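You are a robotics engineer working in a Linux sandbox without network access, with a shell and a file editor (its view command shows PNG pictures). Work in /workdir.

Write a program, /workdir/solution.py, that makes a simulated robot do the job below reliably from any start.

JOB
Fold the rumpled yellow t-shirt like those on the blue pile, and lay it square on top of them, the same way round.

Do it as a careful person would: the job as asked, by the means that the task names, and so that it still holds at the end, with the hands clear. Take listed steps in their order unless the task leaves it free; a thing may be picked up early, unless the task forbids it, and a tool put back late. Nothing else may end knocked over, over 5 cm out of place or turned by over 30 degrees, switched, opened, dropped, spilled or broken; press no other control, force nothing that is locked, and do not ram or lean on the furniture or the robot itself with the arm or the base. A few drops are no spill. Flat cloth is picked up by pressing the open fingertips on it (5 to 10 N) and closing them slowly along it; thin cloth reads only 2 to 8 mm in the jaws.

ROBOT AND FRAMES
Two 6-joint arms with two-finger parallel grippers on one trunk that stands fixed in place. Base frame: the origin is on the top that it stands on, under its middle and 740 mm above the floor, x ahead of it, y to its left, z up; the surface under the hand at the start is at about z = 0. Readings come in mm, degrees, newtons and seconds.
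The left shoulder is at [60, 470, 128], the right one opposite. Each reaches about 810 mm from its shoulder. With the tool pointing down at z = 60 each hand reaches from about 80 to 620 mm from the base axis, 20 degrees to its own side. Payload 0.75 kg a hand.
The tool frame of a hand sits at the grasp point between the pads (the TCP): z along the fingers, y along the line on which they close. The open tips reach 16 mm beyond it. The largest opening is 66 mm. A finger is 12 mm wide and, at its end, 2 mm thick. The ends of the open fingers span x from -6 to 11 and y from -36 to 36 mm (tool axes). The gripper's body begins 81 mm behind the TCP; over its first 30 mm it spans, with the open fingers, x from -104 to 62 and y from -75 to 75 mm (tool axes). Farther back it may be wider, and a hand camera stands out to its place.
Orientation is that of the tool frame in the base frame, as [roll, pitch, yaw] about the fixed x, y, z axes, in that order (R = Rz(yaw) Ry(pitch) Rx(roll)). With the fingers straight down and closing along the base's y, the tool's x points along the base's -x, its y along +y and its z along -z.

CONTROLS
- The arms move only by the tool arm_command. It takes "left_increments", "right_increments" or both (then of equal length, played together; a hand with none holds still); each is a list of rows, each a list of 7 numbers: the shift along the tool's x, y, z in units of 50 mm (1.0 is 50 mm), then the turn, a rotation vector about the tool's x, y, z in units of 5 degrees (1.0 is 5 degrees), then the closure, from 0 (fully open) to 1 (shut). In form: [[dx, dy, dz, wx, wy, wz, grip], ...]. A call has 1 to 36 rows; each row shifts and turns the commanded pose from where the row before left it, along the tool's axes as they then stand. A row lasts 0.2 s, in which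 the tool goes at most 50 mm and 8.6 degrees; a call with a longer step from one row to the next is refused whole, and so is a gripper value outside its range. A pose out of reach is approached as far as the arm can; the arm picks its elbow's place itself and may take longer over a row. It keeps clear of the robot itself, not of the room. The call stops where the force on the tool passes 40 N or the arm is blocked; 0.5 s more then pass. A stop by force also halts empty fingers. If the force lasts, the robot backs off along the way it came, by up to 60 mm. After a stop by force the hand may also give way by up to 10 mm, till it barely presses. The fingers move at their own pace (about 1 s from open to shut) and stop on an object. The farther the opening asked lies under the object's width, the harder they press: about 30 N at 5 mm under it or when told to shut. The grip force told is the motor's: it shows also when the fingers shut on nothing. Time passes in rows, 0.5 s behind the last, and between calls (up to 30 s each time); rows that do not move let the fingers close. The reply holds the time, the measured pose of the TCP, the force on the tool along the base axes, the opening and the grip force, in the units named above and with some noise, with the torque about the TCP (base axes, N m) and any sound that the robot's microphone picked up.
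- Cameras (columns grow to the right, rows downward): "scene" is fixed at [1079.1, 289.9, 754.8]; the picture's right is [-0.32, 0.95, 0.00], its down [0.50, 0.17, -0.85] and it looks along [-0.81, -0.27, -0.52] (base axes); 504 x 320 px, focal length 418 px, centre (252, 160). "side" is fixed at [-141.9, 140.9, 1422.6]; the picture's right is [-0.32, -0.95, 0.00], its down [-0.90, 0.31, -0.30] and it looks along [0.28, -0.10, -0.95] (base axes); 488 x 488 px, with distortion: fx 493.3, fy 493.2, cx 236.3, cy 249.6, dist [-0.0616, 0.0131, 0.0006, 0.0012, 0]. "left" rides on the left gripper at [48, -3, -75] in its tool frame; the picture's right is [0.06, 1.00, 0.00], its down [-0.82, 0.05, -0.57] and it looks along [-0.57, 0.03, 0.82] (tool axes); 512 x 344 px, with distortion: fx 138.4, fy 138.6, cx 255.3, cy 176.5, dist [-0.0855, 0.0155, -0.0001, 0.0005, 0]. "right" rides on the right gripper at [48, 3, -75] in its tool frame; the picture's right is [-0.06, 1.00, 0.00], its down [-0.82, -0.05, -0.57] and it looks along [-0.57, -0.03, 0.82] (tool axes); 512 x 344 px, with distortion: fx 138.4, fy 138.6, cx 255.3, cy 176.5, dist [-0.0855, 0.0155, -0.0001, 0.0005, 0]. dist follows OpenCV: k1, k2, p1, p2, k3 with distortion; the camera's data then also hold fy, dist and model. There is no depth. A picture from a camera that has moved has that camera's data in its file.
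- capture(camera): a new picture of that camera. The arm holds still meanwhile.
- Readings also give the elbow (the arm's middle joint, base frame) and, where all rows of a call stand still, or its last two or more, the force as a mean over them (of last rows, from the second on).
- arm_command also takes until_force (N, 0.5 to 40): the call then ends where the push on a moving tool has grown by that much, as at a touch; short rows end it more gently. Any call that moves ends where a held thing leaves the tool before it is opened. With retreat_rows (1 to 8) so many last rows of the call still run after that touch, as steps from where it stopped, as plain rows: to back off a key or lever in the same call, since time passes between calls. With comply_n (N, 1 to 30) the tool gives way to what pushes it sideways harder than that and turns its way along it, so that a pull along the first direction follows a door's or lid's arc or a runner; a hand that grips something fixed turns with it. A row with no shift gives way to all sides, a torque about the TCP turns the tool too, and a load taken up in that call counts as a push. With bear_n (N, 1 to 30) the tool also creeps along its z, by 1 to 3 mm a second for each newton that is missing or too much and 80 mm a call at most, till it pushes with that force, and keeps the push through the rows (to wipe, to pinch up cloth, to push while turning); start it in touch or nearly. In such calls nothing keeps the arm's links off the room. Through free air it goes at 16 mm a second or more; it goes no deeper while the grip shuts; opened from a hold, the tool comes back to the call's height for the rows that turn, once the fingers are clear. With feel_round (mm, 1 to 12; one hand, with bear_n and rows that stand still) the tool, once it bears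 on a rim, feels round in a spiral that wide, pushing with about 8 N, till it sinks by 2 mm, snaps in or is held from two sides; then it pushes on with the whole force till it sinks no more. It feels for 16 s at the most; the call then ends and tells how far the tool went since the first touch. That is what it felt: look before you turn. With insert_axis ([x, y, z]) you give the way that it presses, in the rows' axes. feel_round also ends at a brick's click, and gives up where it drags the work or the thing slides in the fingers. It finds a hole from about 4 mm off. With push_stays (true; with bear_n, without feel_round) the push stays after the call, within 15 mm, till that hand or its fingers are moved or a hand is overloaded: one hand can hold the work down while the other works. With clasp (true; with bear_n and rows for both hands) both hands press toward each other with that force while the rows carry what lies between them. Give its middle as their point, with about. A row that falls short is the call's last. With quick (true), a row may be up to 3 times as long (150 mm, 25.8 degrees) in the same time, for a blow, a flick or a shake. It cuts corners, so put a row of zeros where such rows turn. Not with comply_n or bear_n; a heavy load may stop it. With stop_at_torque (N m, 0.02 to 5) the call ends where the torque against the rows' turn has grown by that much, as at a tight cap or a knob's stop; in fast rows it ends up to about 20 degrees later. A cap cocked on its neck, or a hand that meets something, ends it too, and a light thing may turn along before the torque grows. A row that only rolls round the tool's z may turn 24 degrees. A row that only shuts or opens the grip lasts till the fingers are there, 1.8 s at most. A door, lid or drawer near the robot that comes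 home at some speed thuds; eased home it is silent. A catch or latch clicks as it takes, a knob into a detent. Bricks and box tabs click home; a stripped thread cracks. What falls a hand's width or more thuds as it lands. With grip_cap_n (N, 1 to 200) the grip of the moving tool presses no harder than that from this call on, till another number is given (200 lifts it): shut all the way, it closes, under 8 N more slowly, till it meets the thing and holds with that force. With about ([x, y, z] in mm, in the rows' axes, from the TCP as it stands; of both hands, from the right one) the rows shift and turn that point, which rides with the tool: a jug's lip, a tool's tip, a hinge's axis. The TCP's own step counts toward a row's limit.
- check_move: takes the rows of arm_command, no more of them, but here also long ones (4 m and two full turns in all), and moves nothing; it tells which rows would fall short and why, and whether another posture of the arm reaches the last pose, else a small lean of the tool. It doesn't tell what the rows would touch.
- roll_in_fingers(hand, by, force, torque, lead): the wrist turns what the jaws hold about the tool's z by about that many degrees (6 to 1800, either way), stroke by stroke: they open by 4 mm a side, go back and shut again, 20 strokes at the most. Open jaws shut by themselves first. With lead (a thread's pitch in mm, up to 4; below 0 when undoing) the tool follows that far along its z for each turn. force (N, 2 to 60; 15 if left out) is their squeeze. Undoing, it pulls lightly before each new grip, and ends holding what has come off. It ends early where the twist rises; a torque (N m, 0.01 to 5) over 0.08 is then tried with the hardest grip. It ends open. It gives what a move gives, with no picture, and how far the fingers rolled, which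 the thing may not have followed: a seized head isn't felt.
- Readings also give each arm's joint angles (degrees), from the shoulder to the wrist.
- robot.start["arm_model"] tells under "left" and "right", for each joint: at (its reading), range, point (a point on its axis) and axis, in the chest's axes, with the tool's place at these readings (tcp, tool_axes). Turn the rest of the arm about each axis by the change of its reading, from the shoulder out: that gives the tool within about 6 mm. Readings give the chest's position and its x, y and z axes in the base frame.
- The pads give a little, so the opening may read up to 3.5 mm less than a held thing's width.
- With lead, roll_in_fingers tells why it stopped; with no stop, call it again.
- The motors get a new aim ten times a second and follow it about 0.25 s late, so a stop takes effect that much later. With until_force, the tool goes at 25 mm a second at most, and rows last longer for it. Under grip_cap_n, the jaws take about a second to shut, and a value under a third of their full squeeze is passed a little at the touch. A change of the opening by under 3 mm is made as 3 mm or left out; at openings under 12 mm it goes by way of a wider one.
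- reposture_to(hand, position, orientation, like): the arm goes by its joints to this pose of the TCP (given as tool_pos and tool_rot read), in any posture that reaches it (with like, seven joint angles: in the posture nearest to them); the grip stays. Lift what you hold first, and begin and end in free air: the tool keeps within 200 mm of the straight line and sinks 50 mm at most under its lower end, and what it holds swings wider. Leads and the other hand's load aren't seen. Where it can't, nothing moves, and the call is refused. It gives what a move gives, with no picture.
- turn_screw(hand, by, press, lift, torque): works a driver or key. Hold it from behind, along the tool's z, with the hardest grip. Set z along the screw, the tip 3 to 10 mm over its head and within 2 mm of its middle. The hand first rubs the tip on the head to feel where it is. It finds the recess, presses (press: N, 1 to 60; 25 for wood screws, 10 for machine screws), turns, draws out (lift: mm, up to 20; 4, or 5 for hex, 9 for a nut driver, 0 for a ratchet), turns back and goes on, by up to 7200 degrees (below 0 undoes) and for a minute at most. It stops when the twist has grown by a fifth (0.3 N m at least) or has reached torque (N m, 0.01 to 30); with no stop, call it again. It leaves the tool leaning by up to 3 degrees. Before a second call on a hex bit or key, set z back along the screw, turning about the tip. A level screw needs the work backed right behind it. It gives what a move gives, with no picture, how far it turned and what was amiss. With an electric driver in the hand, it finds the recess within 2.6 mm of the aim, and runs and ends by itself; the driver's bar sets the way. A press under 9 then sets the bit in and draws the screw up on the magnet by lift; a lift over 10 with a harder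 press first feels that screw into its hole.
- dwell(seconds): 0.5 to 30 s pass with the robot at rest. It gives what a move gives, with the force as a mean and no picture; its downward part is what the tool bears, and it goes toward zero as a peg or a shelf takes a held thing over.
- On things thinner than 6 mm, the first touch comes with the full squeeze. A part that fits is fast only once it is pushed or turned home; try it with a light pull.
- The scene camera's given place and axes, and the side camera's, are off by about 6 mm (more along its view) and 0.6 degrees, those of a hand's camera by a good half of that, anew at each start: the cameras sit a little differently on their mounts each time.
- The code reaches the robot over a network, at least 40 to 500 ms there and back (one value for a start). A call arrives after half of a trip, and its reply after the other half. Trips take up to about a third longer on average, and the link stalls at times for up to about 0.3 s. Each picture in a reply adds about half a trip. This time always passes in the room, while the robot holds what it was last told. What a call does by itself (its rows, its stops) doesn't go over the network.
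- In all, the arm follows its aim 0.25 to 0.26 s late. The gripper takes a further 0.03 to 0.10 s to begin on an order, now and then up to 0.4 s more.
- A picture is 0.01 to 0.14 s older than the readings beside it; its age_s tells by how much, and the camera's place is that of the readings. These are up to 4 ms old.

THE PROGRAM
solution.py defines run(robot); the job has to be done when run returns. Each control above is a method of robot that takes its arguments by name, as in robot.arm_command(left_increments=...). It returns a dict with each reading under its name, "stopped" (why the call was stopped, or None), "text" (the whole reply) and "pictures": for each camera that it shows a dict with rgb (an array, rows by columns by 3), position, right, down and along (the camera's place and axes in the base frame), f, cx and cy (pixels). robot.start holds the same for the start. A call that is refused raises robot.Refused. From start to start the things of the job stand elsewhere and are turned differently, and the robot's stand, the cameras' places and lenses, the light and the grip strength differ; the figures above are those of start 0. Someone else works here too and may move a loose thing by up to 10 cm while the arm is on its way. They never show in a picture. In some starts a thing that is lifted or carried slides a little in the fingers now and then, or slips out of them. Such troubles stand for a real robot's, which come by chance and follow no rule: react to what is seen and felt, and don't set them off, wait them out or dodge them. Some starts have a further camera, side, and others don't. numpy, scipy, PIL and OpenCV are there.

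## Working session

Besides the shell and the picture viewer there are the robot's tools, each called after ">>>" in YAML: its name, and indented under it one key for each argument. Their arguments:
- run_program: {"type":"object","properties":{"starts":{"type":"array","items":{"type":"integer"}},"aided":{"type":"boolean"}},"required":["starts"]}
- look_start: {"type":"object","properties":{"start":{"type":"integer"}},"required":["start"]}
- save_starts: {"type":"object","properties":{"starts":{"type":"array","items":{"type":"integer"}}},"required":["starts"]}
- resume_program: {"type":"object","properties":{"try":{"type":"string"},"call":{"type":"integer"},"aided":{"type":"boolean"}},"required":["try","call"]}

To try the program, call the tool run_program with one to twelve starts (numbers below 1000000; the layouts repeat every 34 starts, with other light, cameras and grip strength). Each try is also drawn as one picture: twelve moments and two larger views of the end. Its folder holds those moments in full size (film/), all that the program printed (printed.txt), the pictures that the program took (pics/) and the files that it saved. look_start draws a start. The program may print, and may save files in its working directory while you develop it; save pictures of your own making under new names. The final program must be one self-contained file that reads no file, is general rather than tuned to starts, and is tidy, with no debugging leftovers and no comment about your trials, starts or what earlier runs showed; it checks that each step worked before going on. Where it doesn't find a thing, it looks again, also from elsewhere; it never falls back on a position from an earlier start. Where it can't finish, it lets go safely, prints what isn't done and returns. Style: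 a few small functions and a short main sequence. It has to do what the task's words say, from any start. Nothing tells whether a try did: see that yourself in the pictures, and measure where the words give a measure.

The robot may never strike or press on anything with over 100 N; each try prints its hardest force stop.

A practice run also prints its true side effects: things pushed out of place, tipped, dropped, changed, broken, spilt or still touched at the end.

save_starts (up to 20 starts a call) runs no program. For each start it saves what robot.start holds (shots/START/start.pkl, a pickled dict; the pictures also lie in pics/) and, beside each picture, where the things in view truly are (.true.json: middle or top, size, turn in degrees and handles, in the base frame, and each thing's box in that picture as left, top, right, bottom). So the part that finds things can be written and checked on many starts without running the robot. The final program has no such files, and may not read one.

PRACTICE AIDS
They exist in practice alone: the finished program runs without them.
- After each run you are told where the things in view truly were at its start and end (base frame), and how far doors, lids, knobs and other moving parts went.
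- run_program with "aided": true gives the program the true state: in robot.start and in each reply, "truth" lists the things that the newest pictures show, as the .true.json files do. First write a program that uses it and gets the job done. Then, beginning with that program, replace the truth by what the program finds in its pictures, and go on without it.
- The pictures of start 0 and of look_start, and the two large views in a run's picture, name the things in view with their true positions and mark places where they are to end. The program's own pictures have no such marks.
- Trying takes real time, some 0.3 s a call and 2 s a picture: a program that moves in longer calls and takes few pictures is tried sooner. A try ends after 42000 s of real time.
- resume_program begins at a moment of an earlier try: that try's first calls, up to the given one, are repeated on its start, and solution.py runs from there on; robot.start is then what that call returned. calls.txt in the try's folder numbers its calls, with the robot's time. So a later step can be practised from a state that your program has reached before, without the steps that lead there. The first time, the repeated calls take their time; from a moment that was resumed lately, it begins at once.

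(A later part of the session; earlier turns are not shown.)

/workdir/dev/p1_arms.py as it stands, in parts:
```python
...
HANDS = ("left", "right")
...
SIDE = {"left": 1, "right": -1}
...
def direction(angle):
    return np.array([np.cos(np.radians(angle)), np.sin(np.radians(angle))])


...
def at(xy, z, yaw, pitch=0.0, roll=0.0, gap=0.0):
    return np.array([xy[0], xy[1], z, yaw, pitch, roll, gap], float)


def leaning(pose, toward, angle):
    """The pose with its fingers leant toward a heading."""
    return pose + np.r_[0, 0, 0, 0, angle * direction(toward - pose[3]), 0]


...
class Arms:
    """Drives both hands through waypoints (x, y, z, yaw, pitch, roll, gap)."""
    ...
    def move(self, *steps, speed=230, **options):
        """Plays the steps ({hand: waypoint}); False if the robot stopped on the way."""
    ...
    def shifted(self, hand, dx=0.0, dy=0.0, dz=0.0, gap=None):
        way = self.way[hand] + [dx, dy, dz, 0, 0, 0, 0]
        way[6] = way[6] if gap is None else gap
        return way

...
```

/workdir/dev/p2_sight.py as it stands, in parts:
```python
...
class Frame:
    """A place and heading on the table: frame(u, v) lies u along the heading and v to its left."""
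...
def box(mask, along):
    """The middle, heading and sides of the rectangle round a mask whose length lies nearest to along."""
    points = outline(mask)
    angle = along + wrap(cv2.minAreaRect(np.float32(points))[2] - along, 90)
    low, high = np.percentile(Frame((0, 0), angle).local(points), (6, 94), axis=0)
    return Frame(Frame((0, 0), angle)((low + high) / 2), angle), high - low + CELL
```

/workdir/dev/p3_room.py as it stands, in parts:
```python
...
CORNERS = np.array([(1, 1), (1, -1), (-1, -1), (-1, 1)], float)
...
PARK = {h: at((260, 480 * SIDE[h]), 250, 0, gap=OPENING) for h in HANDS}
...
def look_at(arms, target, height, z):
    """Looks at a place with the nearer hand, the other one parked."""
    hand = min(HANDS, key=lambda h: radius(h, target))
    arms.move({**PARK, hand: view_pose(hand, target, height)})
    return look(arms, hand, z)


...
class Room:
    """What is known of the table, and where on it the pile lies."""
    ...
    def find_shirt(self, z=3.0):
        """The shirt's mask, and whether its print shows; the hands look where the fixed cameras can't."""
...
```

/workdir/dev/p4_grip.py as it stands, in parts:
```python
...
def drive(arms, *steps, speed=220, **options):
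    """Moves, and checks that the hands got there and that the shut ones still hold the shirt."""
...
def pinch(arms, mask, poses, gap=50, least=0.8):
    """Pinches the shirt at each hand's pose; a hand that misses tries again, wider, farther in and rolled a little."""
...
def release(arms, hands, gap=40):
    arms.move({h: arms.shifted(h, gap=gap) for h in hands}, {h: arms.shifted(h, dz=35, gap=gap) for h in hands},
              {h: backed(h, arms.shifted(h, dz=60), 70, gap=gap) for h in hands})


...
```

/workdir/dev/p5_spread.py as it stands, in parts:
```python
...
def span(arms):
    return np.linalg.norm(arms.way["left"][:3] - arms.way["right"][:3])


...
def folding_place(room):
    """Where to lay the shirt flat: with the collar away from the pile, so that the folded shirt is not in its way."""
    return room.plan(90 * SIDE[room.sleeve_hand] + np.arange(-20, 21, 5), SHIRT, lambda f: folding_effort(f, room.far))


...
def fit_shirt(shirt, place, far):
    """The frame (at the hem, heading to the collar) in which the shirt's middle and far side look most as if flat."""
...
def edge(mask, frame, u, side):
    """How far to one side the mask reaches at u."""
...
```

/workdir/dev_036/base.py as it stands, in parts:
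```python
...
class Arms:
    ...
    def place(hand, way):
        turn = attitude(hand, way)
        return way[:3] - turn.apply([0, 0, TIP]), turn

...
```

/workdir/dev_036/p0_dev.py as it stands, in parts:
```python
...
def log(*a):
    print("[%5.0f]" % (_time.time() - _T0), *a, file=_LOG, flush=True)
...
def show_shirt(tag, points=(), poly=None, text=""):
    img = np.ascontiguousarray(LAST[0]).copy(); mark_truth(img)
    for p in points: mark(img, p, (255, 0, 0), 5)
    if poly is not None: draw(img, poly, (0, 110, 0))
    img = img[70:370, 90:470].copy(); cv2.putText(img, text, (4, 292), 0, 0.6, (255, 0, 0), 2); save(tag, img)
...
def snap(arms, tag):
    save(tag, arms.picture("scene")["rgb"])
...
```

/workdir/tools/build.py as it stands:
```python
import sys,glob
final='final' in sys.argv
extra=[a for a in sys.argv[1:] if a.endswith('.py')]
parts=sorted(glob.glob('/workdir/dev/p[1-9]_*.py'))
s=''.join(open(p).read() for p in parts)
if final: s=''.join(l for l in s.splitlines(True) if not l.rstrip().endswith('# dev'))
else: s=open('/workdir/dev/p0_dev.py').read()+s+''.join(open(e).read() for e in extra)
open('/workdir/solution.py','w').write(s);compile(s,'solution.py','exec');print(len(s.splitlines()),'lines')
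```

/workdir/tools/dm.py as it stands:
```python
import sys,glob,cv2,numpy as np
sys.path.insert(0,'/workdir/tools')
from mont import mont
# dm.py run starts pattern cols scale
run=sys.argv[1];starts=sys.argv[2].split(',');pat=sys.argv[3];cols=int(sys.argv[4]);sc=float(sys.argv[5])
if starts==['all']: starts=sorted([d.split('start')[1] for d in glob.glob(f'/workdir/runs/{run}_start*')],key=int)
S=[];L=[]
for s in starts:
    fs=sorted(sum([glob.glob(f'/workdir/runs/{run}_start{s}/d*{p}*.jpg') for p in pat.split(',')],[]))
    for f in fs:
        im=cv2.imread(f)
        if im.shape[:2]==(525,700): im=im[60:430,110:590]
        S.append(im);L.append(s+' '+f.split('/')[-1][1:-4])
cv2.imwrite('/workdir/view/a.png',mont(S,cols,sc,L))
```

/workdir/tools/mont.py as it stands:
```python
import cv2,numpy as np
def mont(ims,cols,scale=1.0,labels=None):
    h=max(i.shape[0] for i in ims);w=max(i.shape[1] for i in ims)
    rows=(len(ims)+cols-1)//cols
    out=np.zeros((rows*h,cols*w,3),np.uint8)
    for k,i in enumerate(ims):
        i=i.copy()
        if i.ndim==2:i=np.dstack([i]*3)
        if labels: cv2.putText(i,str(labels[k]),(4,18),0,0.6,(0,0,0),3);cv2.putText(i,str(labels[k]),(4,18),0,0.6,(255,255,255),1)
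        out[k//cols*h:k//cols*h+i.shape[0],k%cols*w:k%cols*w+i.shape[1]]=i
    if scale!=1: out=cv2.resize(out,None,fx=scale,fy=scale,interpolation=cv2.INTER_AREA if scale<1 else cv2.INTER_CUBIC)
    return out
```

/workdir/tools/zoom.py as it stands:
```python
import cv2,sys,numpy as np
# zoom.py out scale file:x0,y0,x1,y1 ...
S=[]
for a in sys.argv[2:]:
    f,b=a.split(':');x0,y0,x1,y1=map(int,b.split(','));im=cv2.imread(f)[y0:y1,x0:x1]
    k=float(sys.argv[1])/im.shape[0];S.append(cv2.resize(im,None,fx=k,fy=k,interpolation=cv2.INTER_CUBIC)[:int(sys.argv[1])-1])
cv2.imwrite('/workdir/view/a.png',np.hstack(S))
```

View /workdir/runs/037_start119/film.png

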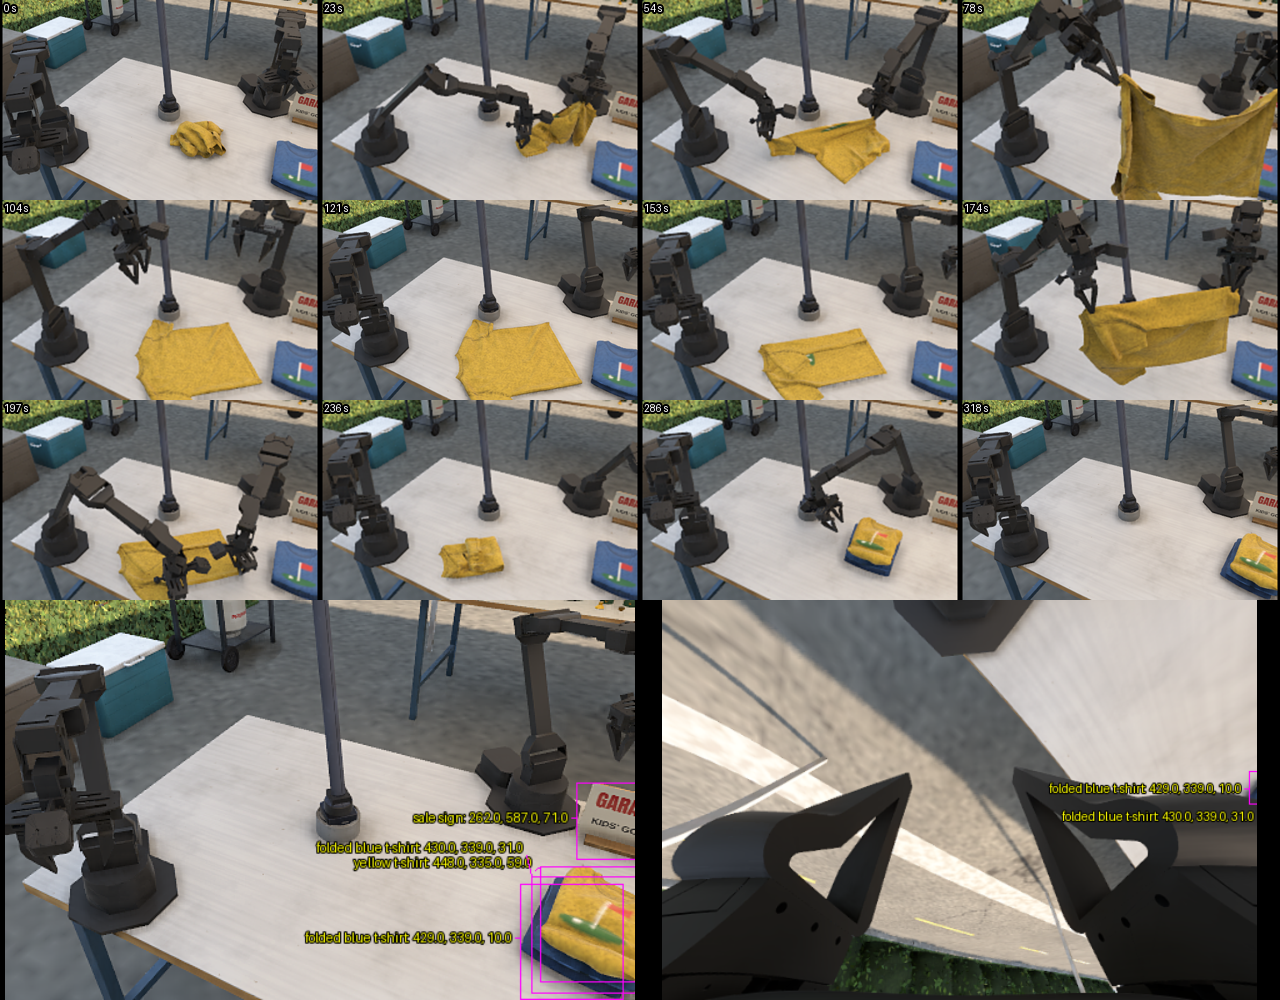

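```bash
cd /workdir && P=runs/037_start119/pics; python tools/zoom.py 520 $P/107_side.png:190,190,400,380 $P/121_side.png:190,190,400,380 $P/147_side.png:190,190,400,380; cp view/a.png view/b.png; python tools/zoom.py 520 $P/123_left.png:100,0,412,230 $P/161_left.png:180,20,340,170 $P/181_left.png:120,0,400,220; python -c "
import cv2,numpy as np
a,b=cv2.imread('view/b.png'),cv2.imread('view/a.png');w=max(a.shape[1],b.shape[1])
cv2.imwrite('view/a.png',np.vstack([np.pad(x,((0,0),(0,w-x.shape[1]),(0,0))) for x in (a,b)]))"; grep " t=" runs/037*/log.txt | awk '{split($3,a,"="); if (a[2]>190 && a[2]<232) print}' | cut -c1-170; sed -n 78,100p runs/037*/calls.txt | tr '\n' ';'
```

```text
[ 1095] t=193.7 | l [385, 117, 117] e[2, 0, -4] w64.6 F[-4, 4, 0] | r [426, -98, 123] e[0, 3, 2] w64.6 F[0, 2, 2]  
[ 1100] t=197.2 | l [385, 130, 23] e[3, -1, 5] w35.6 F[1, 0, 2] | r [415, -129, 21] e[0, -2, 3] w36.2 F[1, 2, 3]  
[ 1122] t=199.9 | l [384, 127, 18] e[2, -4, 0] w2.7 F[2, -3, 8] | r [416, -127, 20] e[1, 0, 1] w2.5 F[-1, 0, 8]  
[ 1150] t=203.1 | l [267, 137, 28] e[2, 0, -4] w2.5 F[4, -5, 0] | r [225, -122, 33] e[5, -2, 1] w2.3 F[0, 0, 2]  
[ 1166] t=205.0 | l [264, 137, 154] e[-1, 0, -8] w35.6 F[0, 0, -3] | r [223, -123, 151] e[2, -3, -11] w36.4 F[1, -1, -3]  
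[ 1171] t=208.6 | l [258, 477, 268] e[-2, -3, 2] w66.1 F[0, 0, -3] | r [256, -479, 269] e[-4, 1, 3] w66.1 F[-3, 2, -4]  
[ 1175] t=213.3 | l [325, 139, 123] e[2, 5, 3] w66.1 F[-6, 5, -2] | r [176, 133, 114] e[10, -5, -6] w66.1 F[-1, -8, -1]  
[ 1182] t=216.8 | l [311, 149, 24] e[4, -1, 6] w39.6 F[1, -2, 2] | r [171, 133, 22] e[-6, -1, 4] w39.8 F[-3, -14, 10]  
[ 1214] t=219.4 | l [305, 145, 20] e[-3, -5, 2] w3.8 F[0, -3, 8] | r [178, 138, 21] e[0, 3, 4] w2.3 F[-3, -11, 8]  
[ 1247] t=223.1 | l [301, -131, 42] e[0, 2, -8] w3.6 F[-2, 3, 1] | r [164, -129, 48] e[-3, 5, -3] w2.2 F[1, 5, -1]  
[ 1263] t=225.0 | l [297, -105, 151] e[-3, -4, -22] w35.6 F[0, -1, -4] | r [157, -134, 172] e[2, -1, -8] w36.2 F[1, 0, -3]  
[ 1265] t=228.5 | l [482, 324, 295] e[0, -2, 9] w66.1 F[-2, 1, -3] | r [257, -476, 270] e[-3, 4, 4] w64.1 F[-2, 0, -4]  
[ 1267] t=230.7 | l [483, 325, 170] e[1, -1, 9] w66.1 F[6, -1, 2] | r [259, -478, 270] e[-1, 2, 4] w64.1 F[-3, 1, -3]  
78 161.7 s capture;79 164.0 s arm_command;80 170.3 s arm_command;81 173.8 s arm_command;82 174.3 s capture;83 179.8 s arm_command;84 181.7 s arm_command;85 185.4 s arm_command;86 185.8 s capture;87 186.6 s capture;88 189.2 s arm_command;89 189.6 s capture;90 193.7 s arm_command;91 194.1 s capture;92 194.8 s capture;93 197.2 s arm_command;94 199.9 s arm_command;95 203.1 s arm_command;96 205.0 s arm_command;97 208.6 s arm_command;98 208.9 s capture;99 213.3 s arm_command;100 213.7 s capture;
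```

View /workdir/view/a.png

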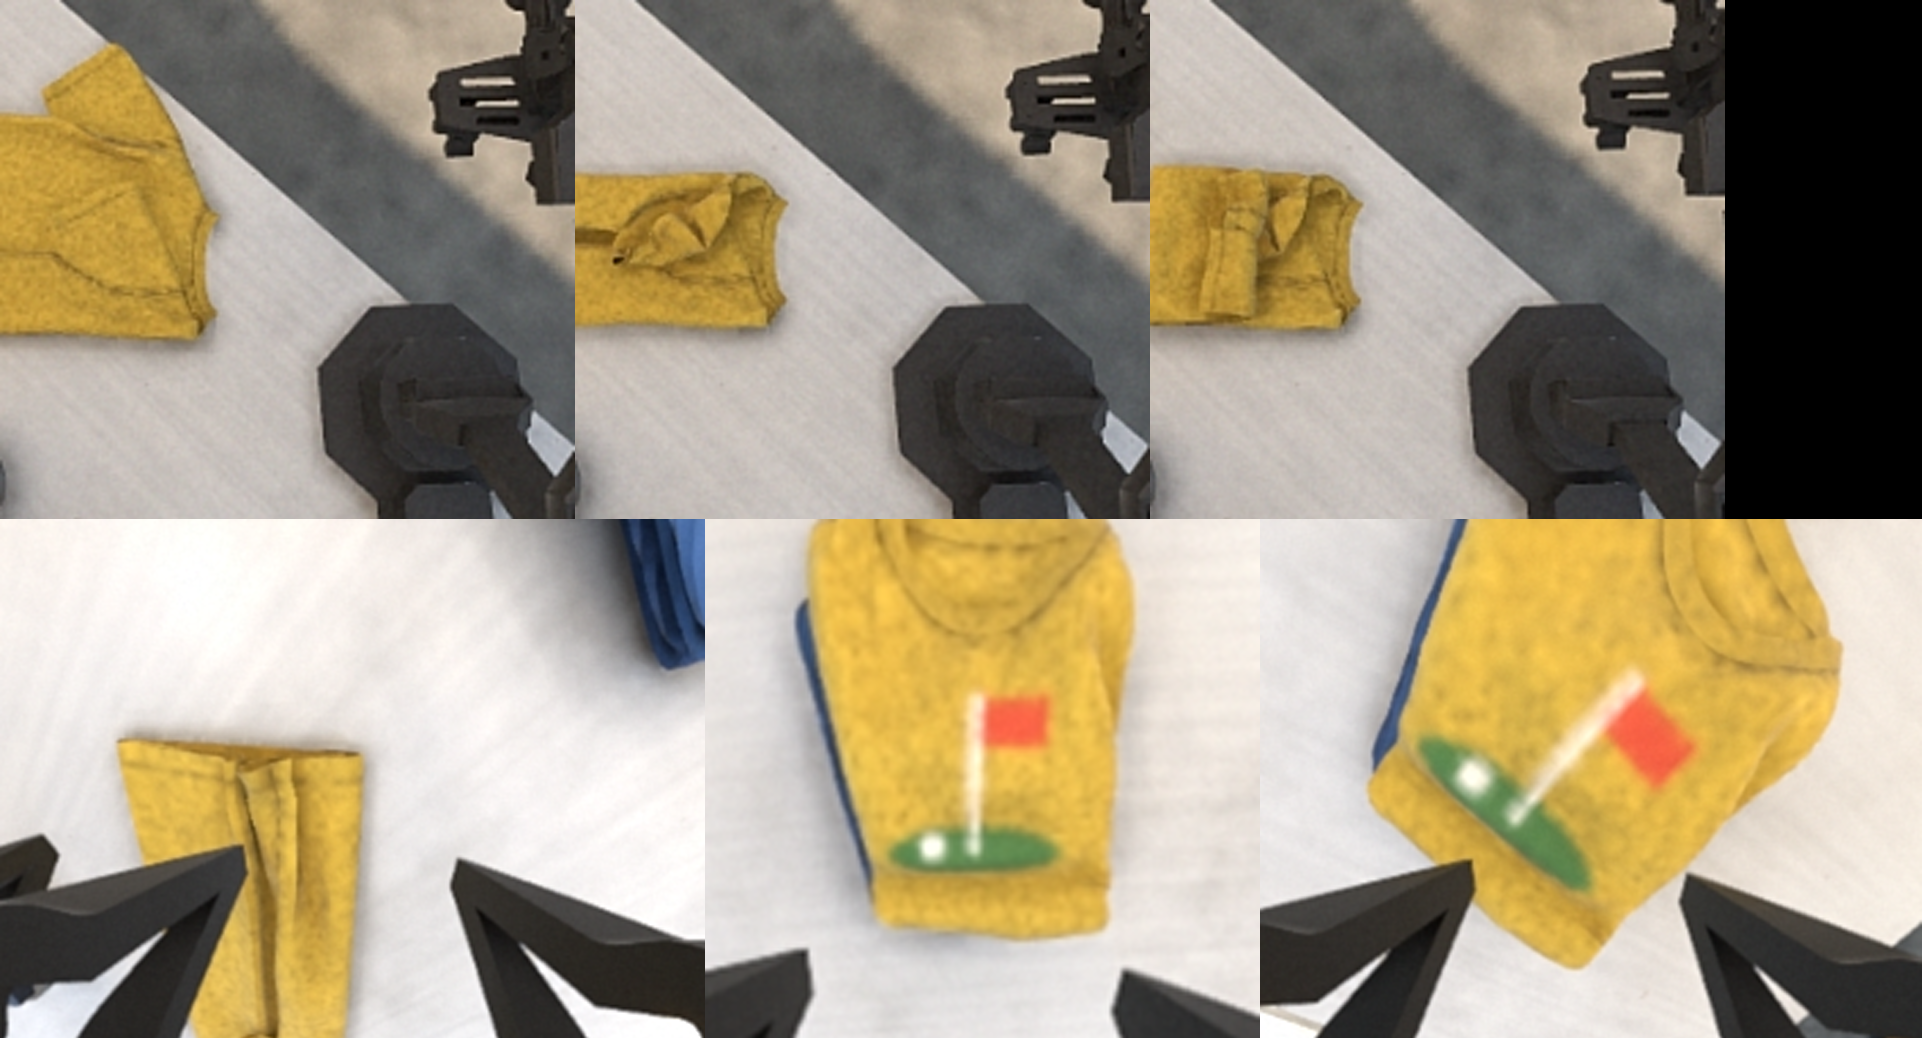

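```bash
cd /workdir; sed -n 68,78p runs/037*/calls.txt | tr '\n' ';'; grep " t=15[0-9]" runs/037*/log.txt | cut -c1-150; cat > dev/e38.py <<'E'

CREASE = np.array([(18.0, 80.0), (386.0, 100.0)])
MODE = "ridge"
def c_lay(arms, room, place, widths, relax=45):
    hands = (room.hem_hand, room.sleeve_hand)
    length = span(arms) + 4
    def poses(f, lean=0):
        return {h: leaning(at(place(202 + e * length / 2, room.far * f(w)[0]), f(w)[1], place.angle + 90 * (room.far - SIDE[h])), place.angle + 90 * room.far, lean)
                for h, e, w in zip(hands, (-1, 1), widths)}
    drive(arms, {h: arms.shifted(h, dz=110) for h in HANDS}, poses(lambda w: (120, 400)))
    drive(arms, poses(lambda w: (280, 360)), poses(lambda w: (150, w + 10)), poses(lambda w: (50, w - 25)), poses(lambda w: (-w / 2 - relax, w - 25)), speed=240)
    snap(arms, "hang")
    drive(arms, poses(lambda w: (10 - w / 2, w - 25)), poses(lambda w: (8, w / 2 + 8), -12), speed=170)
    snap(arms, "hang")
    drive(arms, poses(lambda w: (w / 2 - 20, 25), -25), speed=170)
    release(arms, HANDS)

def show_box(room, tag, angle, z):
    mask = room.find_shirt(z)[0]
    frame, size = box(mask, angle)
    show_shirt(tag, [], frame(CORNERS * size / 2), "%d x %d" % tuple(size))
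    log(tag, size.round(), frame.origin.round(), frame.angle, [(round(edge(mask, frame, u * size[0], 1)), round(edge(mask, frame, u * size[0], -1))) for u in (-0.42, 0, 0.38)], TRUTH.get("shirt", {}).get("corners"))
    snap(arms, tag)
    return mask, frame, size

def run(robot):
    arms = Arms(robot); room = Room(arms); place = folding_place(room)
    shirt = room.find_shirt()[0]
    frame, likeness = fit_shirt(shirt, place, room.far)
    hands, across = (room.hem_hand, room.sleeve_hand), Frame(frame.origin, frame.angle + 90)
    ends = [-end * (edge(shirt, across, room.far * v, end) - 12) for end, v in zip((1, -1), CREASE[:, 1])]
    points = frame(np.c_[np.clip(ends, CREASE[:, 0] - 25, CREASE[:, 0] + 25), room.far * CREASE[:, 1]])
    pinch(arms, shirt, {h: at(p, 0, frame.angle + 90 * (room.far - SIDE[h])) for h, p in zip(hands, points)}, 40, 3)
    c_lay(arms, room, Frame((270, 190), -90), (160, 196))
    strip, frame, size = show_box(room, "strip", -90, 8)
    u = size[0] / 2 - 228
    if MODE == "ridge":
        poses = {h: leaning(at(frame(u, s * (edge(strip, frame, u, s) - 16)), 0, {1: -179, -1: 0}[s] + 90 + frame.angle), frame.angle - 90 * s, 17) for h, s in zip(HANDS, (1, -1))}
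    else:
        poses = {h: leaning(at(frame(u, s * (edge(strip, frame, u, s) - 7)), 0, -90 * SIDE[h]), frame.angle - 90 * s, 4) for h, s in zip(HANDS, (1, -1))}
    pinch(arms, strip, poses, 46, 3)
    start = dict(arms.way)
    def held(u, z, lean=0):
        return {h: leaning(start[h] + np.r_[u * direction(frame.angle), z, 0, 0, 0, 0], frame.angle, lean) for h in HANDS}
    drive(arms, held(0, 100), held(40, 260), held(230, 250), speed=170)
    snap(arms, "hang")
    drive(arms, *(held(*p) for p in ((210, 198), (128, 140), (47, 68, 10), (0, 22, 20))), speed=150)
    release(arms, HANDS, 36)
    mask, frame, size = show_box(room, "packet", -90, 18)
    look_at(arms, frame.origin, 170, 20)
    arms.move(PARK)
E
python tools/build.py dev/e38.py
```

```text
68 141.6 s capture;69 147.0 s arm_command;70 148.9 s arm_command;71 152.7 s arm_command;72 153.1 s capture;73 153.8 s capture;74 156.2 s arm_command;75 156.6 s capture;76 160.6 s arm_command;77 161.0 s capture;78 161.7 s capture;[  919] t=152.7 | l [252, 478, 271] e[-8, -2, 5] w66.1 F[-2, 1, -3] | r [257, -475, 268] e[-3, 5, 2] w66.1 F[-2, 0, -4]  
[  922] t=156.2 | l [257, 479, 268] e[-3, -1, 2] w66.1 F[-3, -2, -3] | r [369, -254, 344] e[0, -3, -1] w66.1 F[-3, -3, -4]  
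1124 lines
```

>>> resume_program:
  try: "037_start119"
  call: 71
  aided: true

```text
start 119: the program crashed; ended at 207 s after 31 calls; force stops 0; side effects: none; picture: runs/038_start119/film.png
truly, at the start (base frame, mm): yellow t-shirt middle [202.0, 60.0, 28.0], its own corners (two of the hem, then the upper outer ends) [[222.0, -2.0, 2.0], [278.0, 71.0, 2.0], [284.0, 111.0, 1.0], [158.0, -23.0, 1.0]], the middle of its top edge [162.0, 154.0, 2.0], 20% lying open; folded blue t-shirt middle [441.0, 344.0, 31.0], turned 46.0 degrees; folded blue t-shirt middle [448.0, 349.0, 10.0], turned 44.0 degrees; sale sign middle [262.0, 587.0, 71.0], turned 45.0 degrees
truly, at the end (base frame, mm): yellow t-shirt middle [271.0, -36.0, 6.0], its own corners (two of the hem, then the upper outer ends) [[298.0, 193.0, 2.0], [268.0, 175.0, 2.0], [315.0, -155.0, 1.0], [231.0, -153.0, 6.0]], the middle of its top edge [269.0, -227.0, 2.0], 54% lying open; sale sign middle [262.0, 587.0, 71.0], turned 45.0 degrees; folded blue t-shirt middle [441.0, 344.0, 31.0], turned 46.0 degrees; folded blue t-shirt middle [448.0, 349.0, 10.0], turned 44.0 degrees
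Traceback (most recent call last):
  File "solution.py", line 1108, in run
    strip, frame, size = show_box(room, "strip", -90, 8)
                         ~~~~~~~~^^^^^^^^^^^^^^^^^^^^^^^
  File "solution.py", line 1096, in show_box
    snap(arms, tag)
         ^^^^
NameError: name 'arms' is not defined. Did you mean: 'Arms'?
```

```bash
cd /workdir; grep -v " t=\|saved\|merged" runs/038*/log.txt | cut -c1-260; python tools/dm.py 038 all state,hang,strip,packet,laid,end 4 1.0
```

```text
[  162] pile [441. 341.] [441. 341.] 135 [441.0, 344.0, 31.0] 46.0
[  162] plan [212.5 175. ] -85 280
[  167] print 98
[  170] truth [[392.0, 163.0, 2.0], [243.0, 163.0, 15.0], [308.0, -181.0, 11.0], [458.0, -186.0, 6.0]] [209.0, -251.0, 2.0] 0.73 22.0
[  171] truth [[392.0, 163.0, 2.0], [243.0, 163.0, 15.0], [308.0, -181.0, 11.0], [458.0, -186.0, 6.0]] [209.0, -251.0, 2.0] 0.73 22.0
[  171] sight {'left': array([-5. , -2.5]), 'right': array([-12.5, -15. ])}
[  223] closed {'left': 4.0, 'right': 3.2}
[  320] print 329
[  320] truth [[298.0, 193.0, 2.0], [268.0, 175.0, 2.0], [315.0, -155.0, 1.0], [231.0, -153.0, 6.0]] [269.0, -227.0, 2.0] 0.54 21.0
[  320] strip [428. 195.] [271. -13.] -90.0 [(89, 76), (91, 89), (94, 94)] [[190.0, 191.0, 6.0], [174.0, -222.0, 9.0], [364.0, -216.0, 13.0], [359.0, 198.0, 12.0]]
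```

View /workdir/view/a.png

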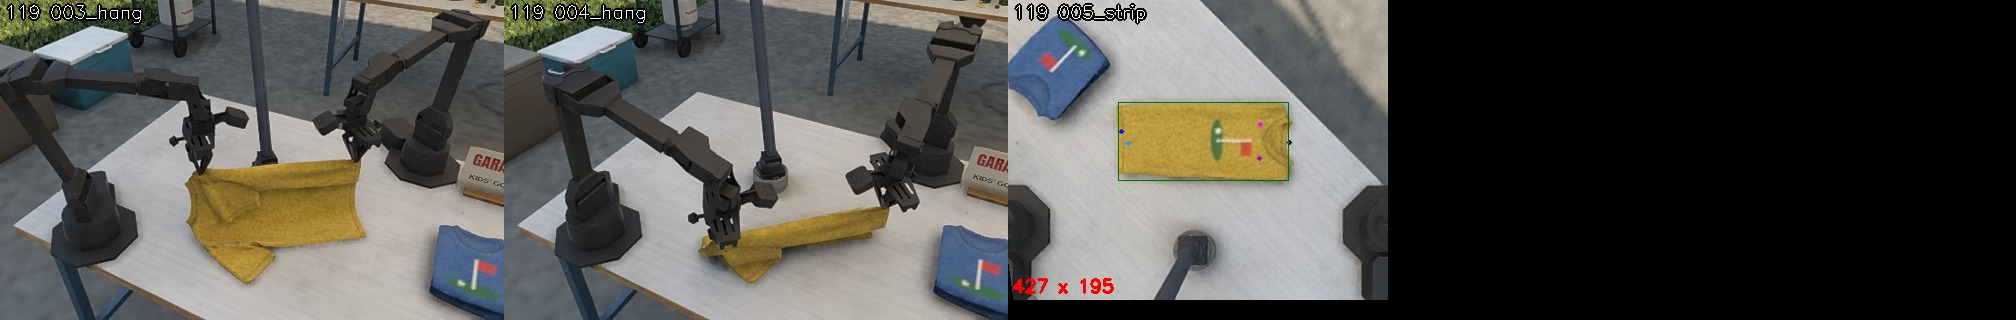

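```bash
cd /workdir; tail -3 runs/038*/calls.txt; python - <<'E'
s=open('dev/e38.py').read()
s=s.replace("    snap(arms, tag)\n    return mask","    snap(room.arms, tag)\n    return mask")
a=s.index("    shirt = room.find_shirt()[0]\n");b=s.index('    strip, frame, size = show_box(room, "strip"')
open('dev/e39.py','w').write(s[:a]+s[b:]); open('dev/e38.py','w').write(s)
E
python tools/build.py dev/e39.py
```

```text
100 202.0 s arm_command
101 205.7 s arm_command
102 206.1 s capture
1117 lines
```

>>> resume_program:
  try: "038_start119"
  call: 102
  aided: true

```text
start 119: the program ran to its end; ended at 277 s after 35 calls; force stops 0; side effects: none; picture: runs/039_start119/film.png
truly, at the start (base frame, mm): yellow t-shirt middle [202.0, 60.0, 28.0], its own corners (two of the hem, then the upper outer ends) [[222.0, -2.0, 2.0], [278.0, 71.0, 2.0], [284.0, 111.0, 1.0], [158.0, -23.0, 1.0]], the middle of its top edge [162.0, 154.0, 2.0], 20% lying open; folded blue t-shirt middle [441.0, 344.0, 31.0], turned 46.0 degrees; folded blue t-shirt middle [448.0, 349.0, 10.0], turned 44.0 degrees; sale sign middle [262.0, 587.0, 71.0], turned 45.0 degrees
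truly, at the end (base frame, mm): yellow t-shirt middle [262.0, -89.0, 13.0], its own corners (two of the hem, then the upper outer ends) [[384.0, -154.0, 5.0], [135.0, -103.0, 10.0], [161.0, -160.0, 11.0], [327.0, -182.0, 1.0]], the middle of its top edge [279.0, -217.0, 2.0], 41% lying open; sale sign middle [262.0, 587.0, 71.0], turned 45.0 degrees; folded blue t-shirt middle [441.0, 344.0, 31.0], turned 46.0 degrees; folded blue t-shirt middle [448.0, 349.0, 10.0], turned 44.0 degrees
```

```bash
cd /workdir; grep -v " t=\|saved\|merged" runs/039*/log.txt | cut -c1-260; python tools/dm.py 039 all state,hang,strip,packet,laid,end 3 1.3
```

```text
[  327] pile [441. 341.] [441. 341.] 135 [441.0, 344.0, 31.0] 46.0
[  327] plan [200.  187.5] -80 405
[  330] print 319
[  330] truth [[298.0, 193.0, 2.0], [268.0, 175.0, 2.0], [315.0, -155.0, 1.0], [231.0, -153.0, 6.0]] [269.0, -227.0, 2.0] 0.54 21.0
[  330] strip [428. 195.] [271. -13.] -90.0 [(89, 79), (91, 89), (94, 94)] [[190.0, 191.0, 6.0], [174.0, -222.0, 9.0], [364.0, -216.0, 13.0], [359.0, 198.0, 12.0]]
[  335] truth [[298.0, 193.0, 2.0], [268.0, 175.0, 2.0], [315.0, -155.0, 1.0], [231.0, -153.0, 6.0]] [269.0, -227.0, 2.0] 0.54 21.0
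[  336] truth [[298.0, 193.0, 2.0], [268.0, 175.0, 2.0], [315.0, -155.0, 1.0], [231.0, -153.0, 6.0]] [269.0, -227.0, 2.0] 0.54 21.0
[  336] sight {'left': array([-2.5, -2.5]), 'right': array([ 2.5, 10. ])}
[  410] closed {'left': 2.2, 'right': 5.8}
[  451] truth [[299.0, 178.0, 2.0], [263.0, 165.0, 2.0], [307.0, -147.0, 1.0], [223.0, -137.0, 5.0]] [252.0, -214.0, 2.0] 0.5 28.0
[  451] sight {'left': array([-2.5, -5. ])}
[  556] closed {'left': 6.7}
[  720] print 317
[  720] truth [[384.0, -154.0, 5.0], [135.0, -103.0, 10.0], [161.0, -160.0, 11.0], [327.0, -182.0, 1.0]] [279.0, -217.0, 2.0] 0.41 48.0
[  720] packet [254. 280.] [263. -90.] -85.71084642410278 [(85, 75), (118, 126), (131, 115)] [[138.0, -49.0, 11.0], [162.0, -207.0, 16.0], [421.0, -172.0, 12.0], [330.0, 20.0, 10.0]]
```

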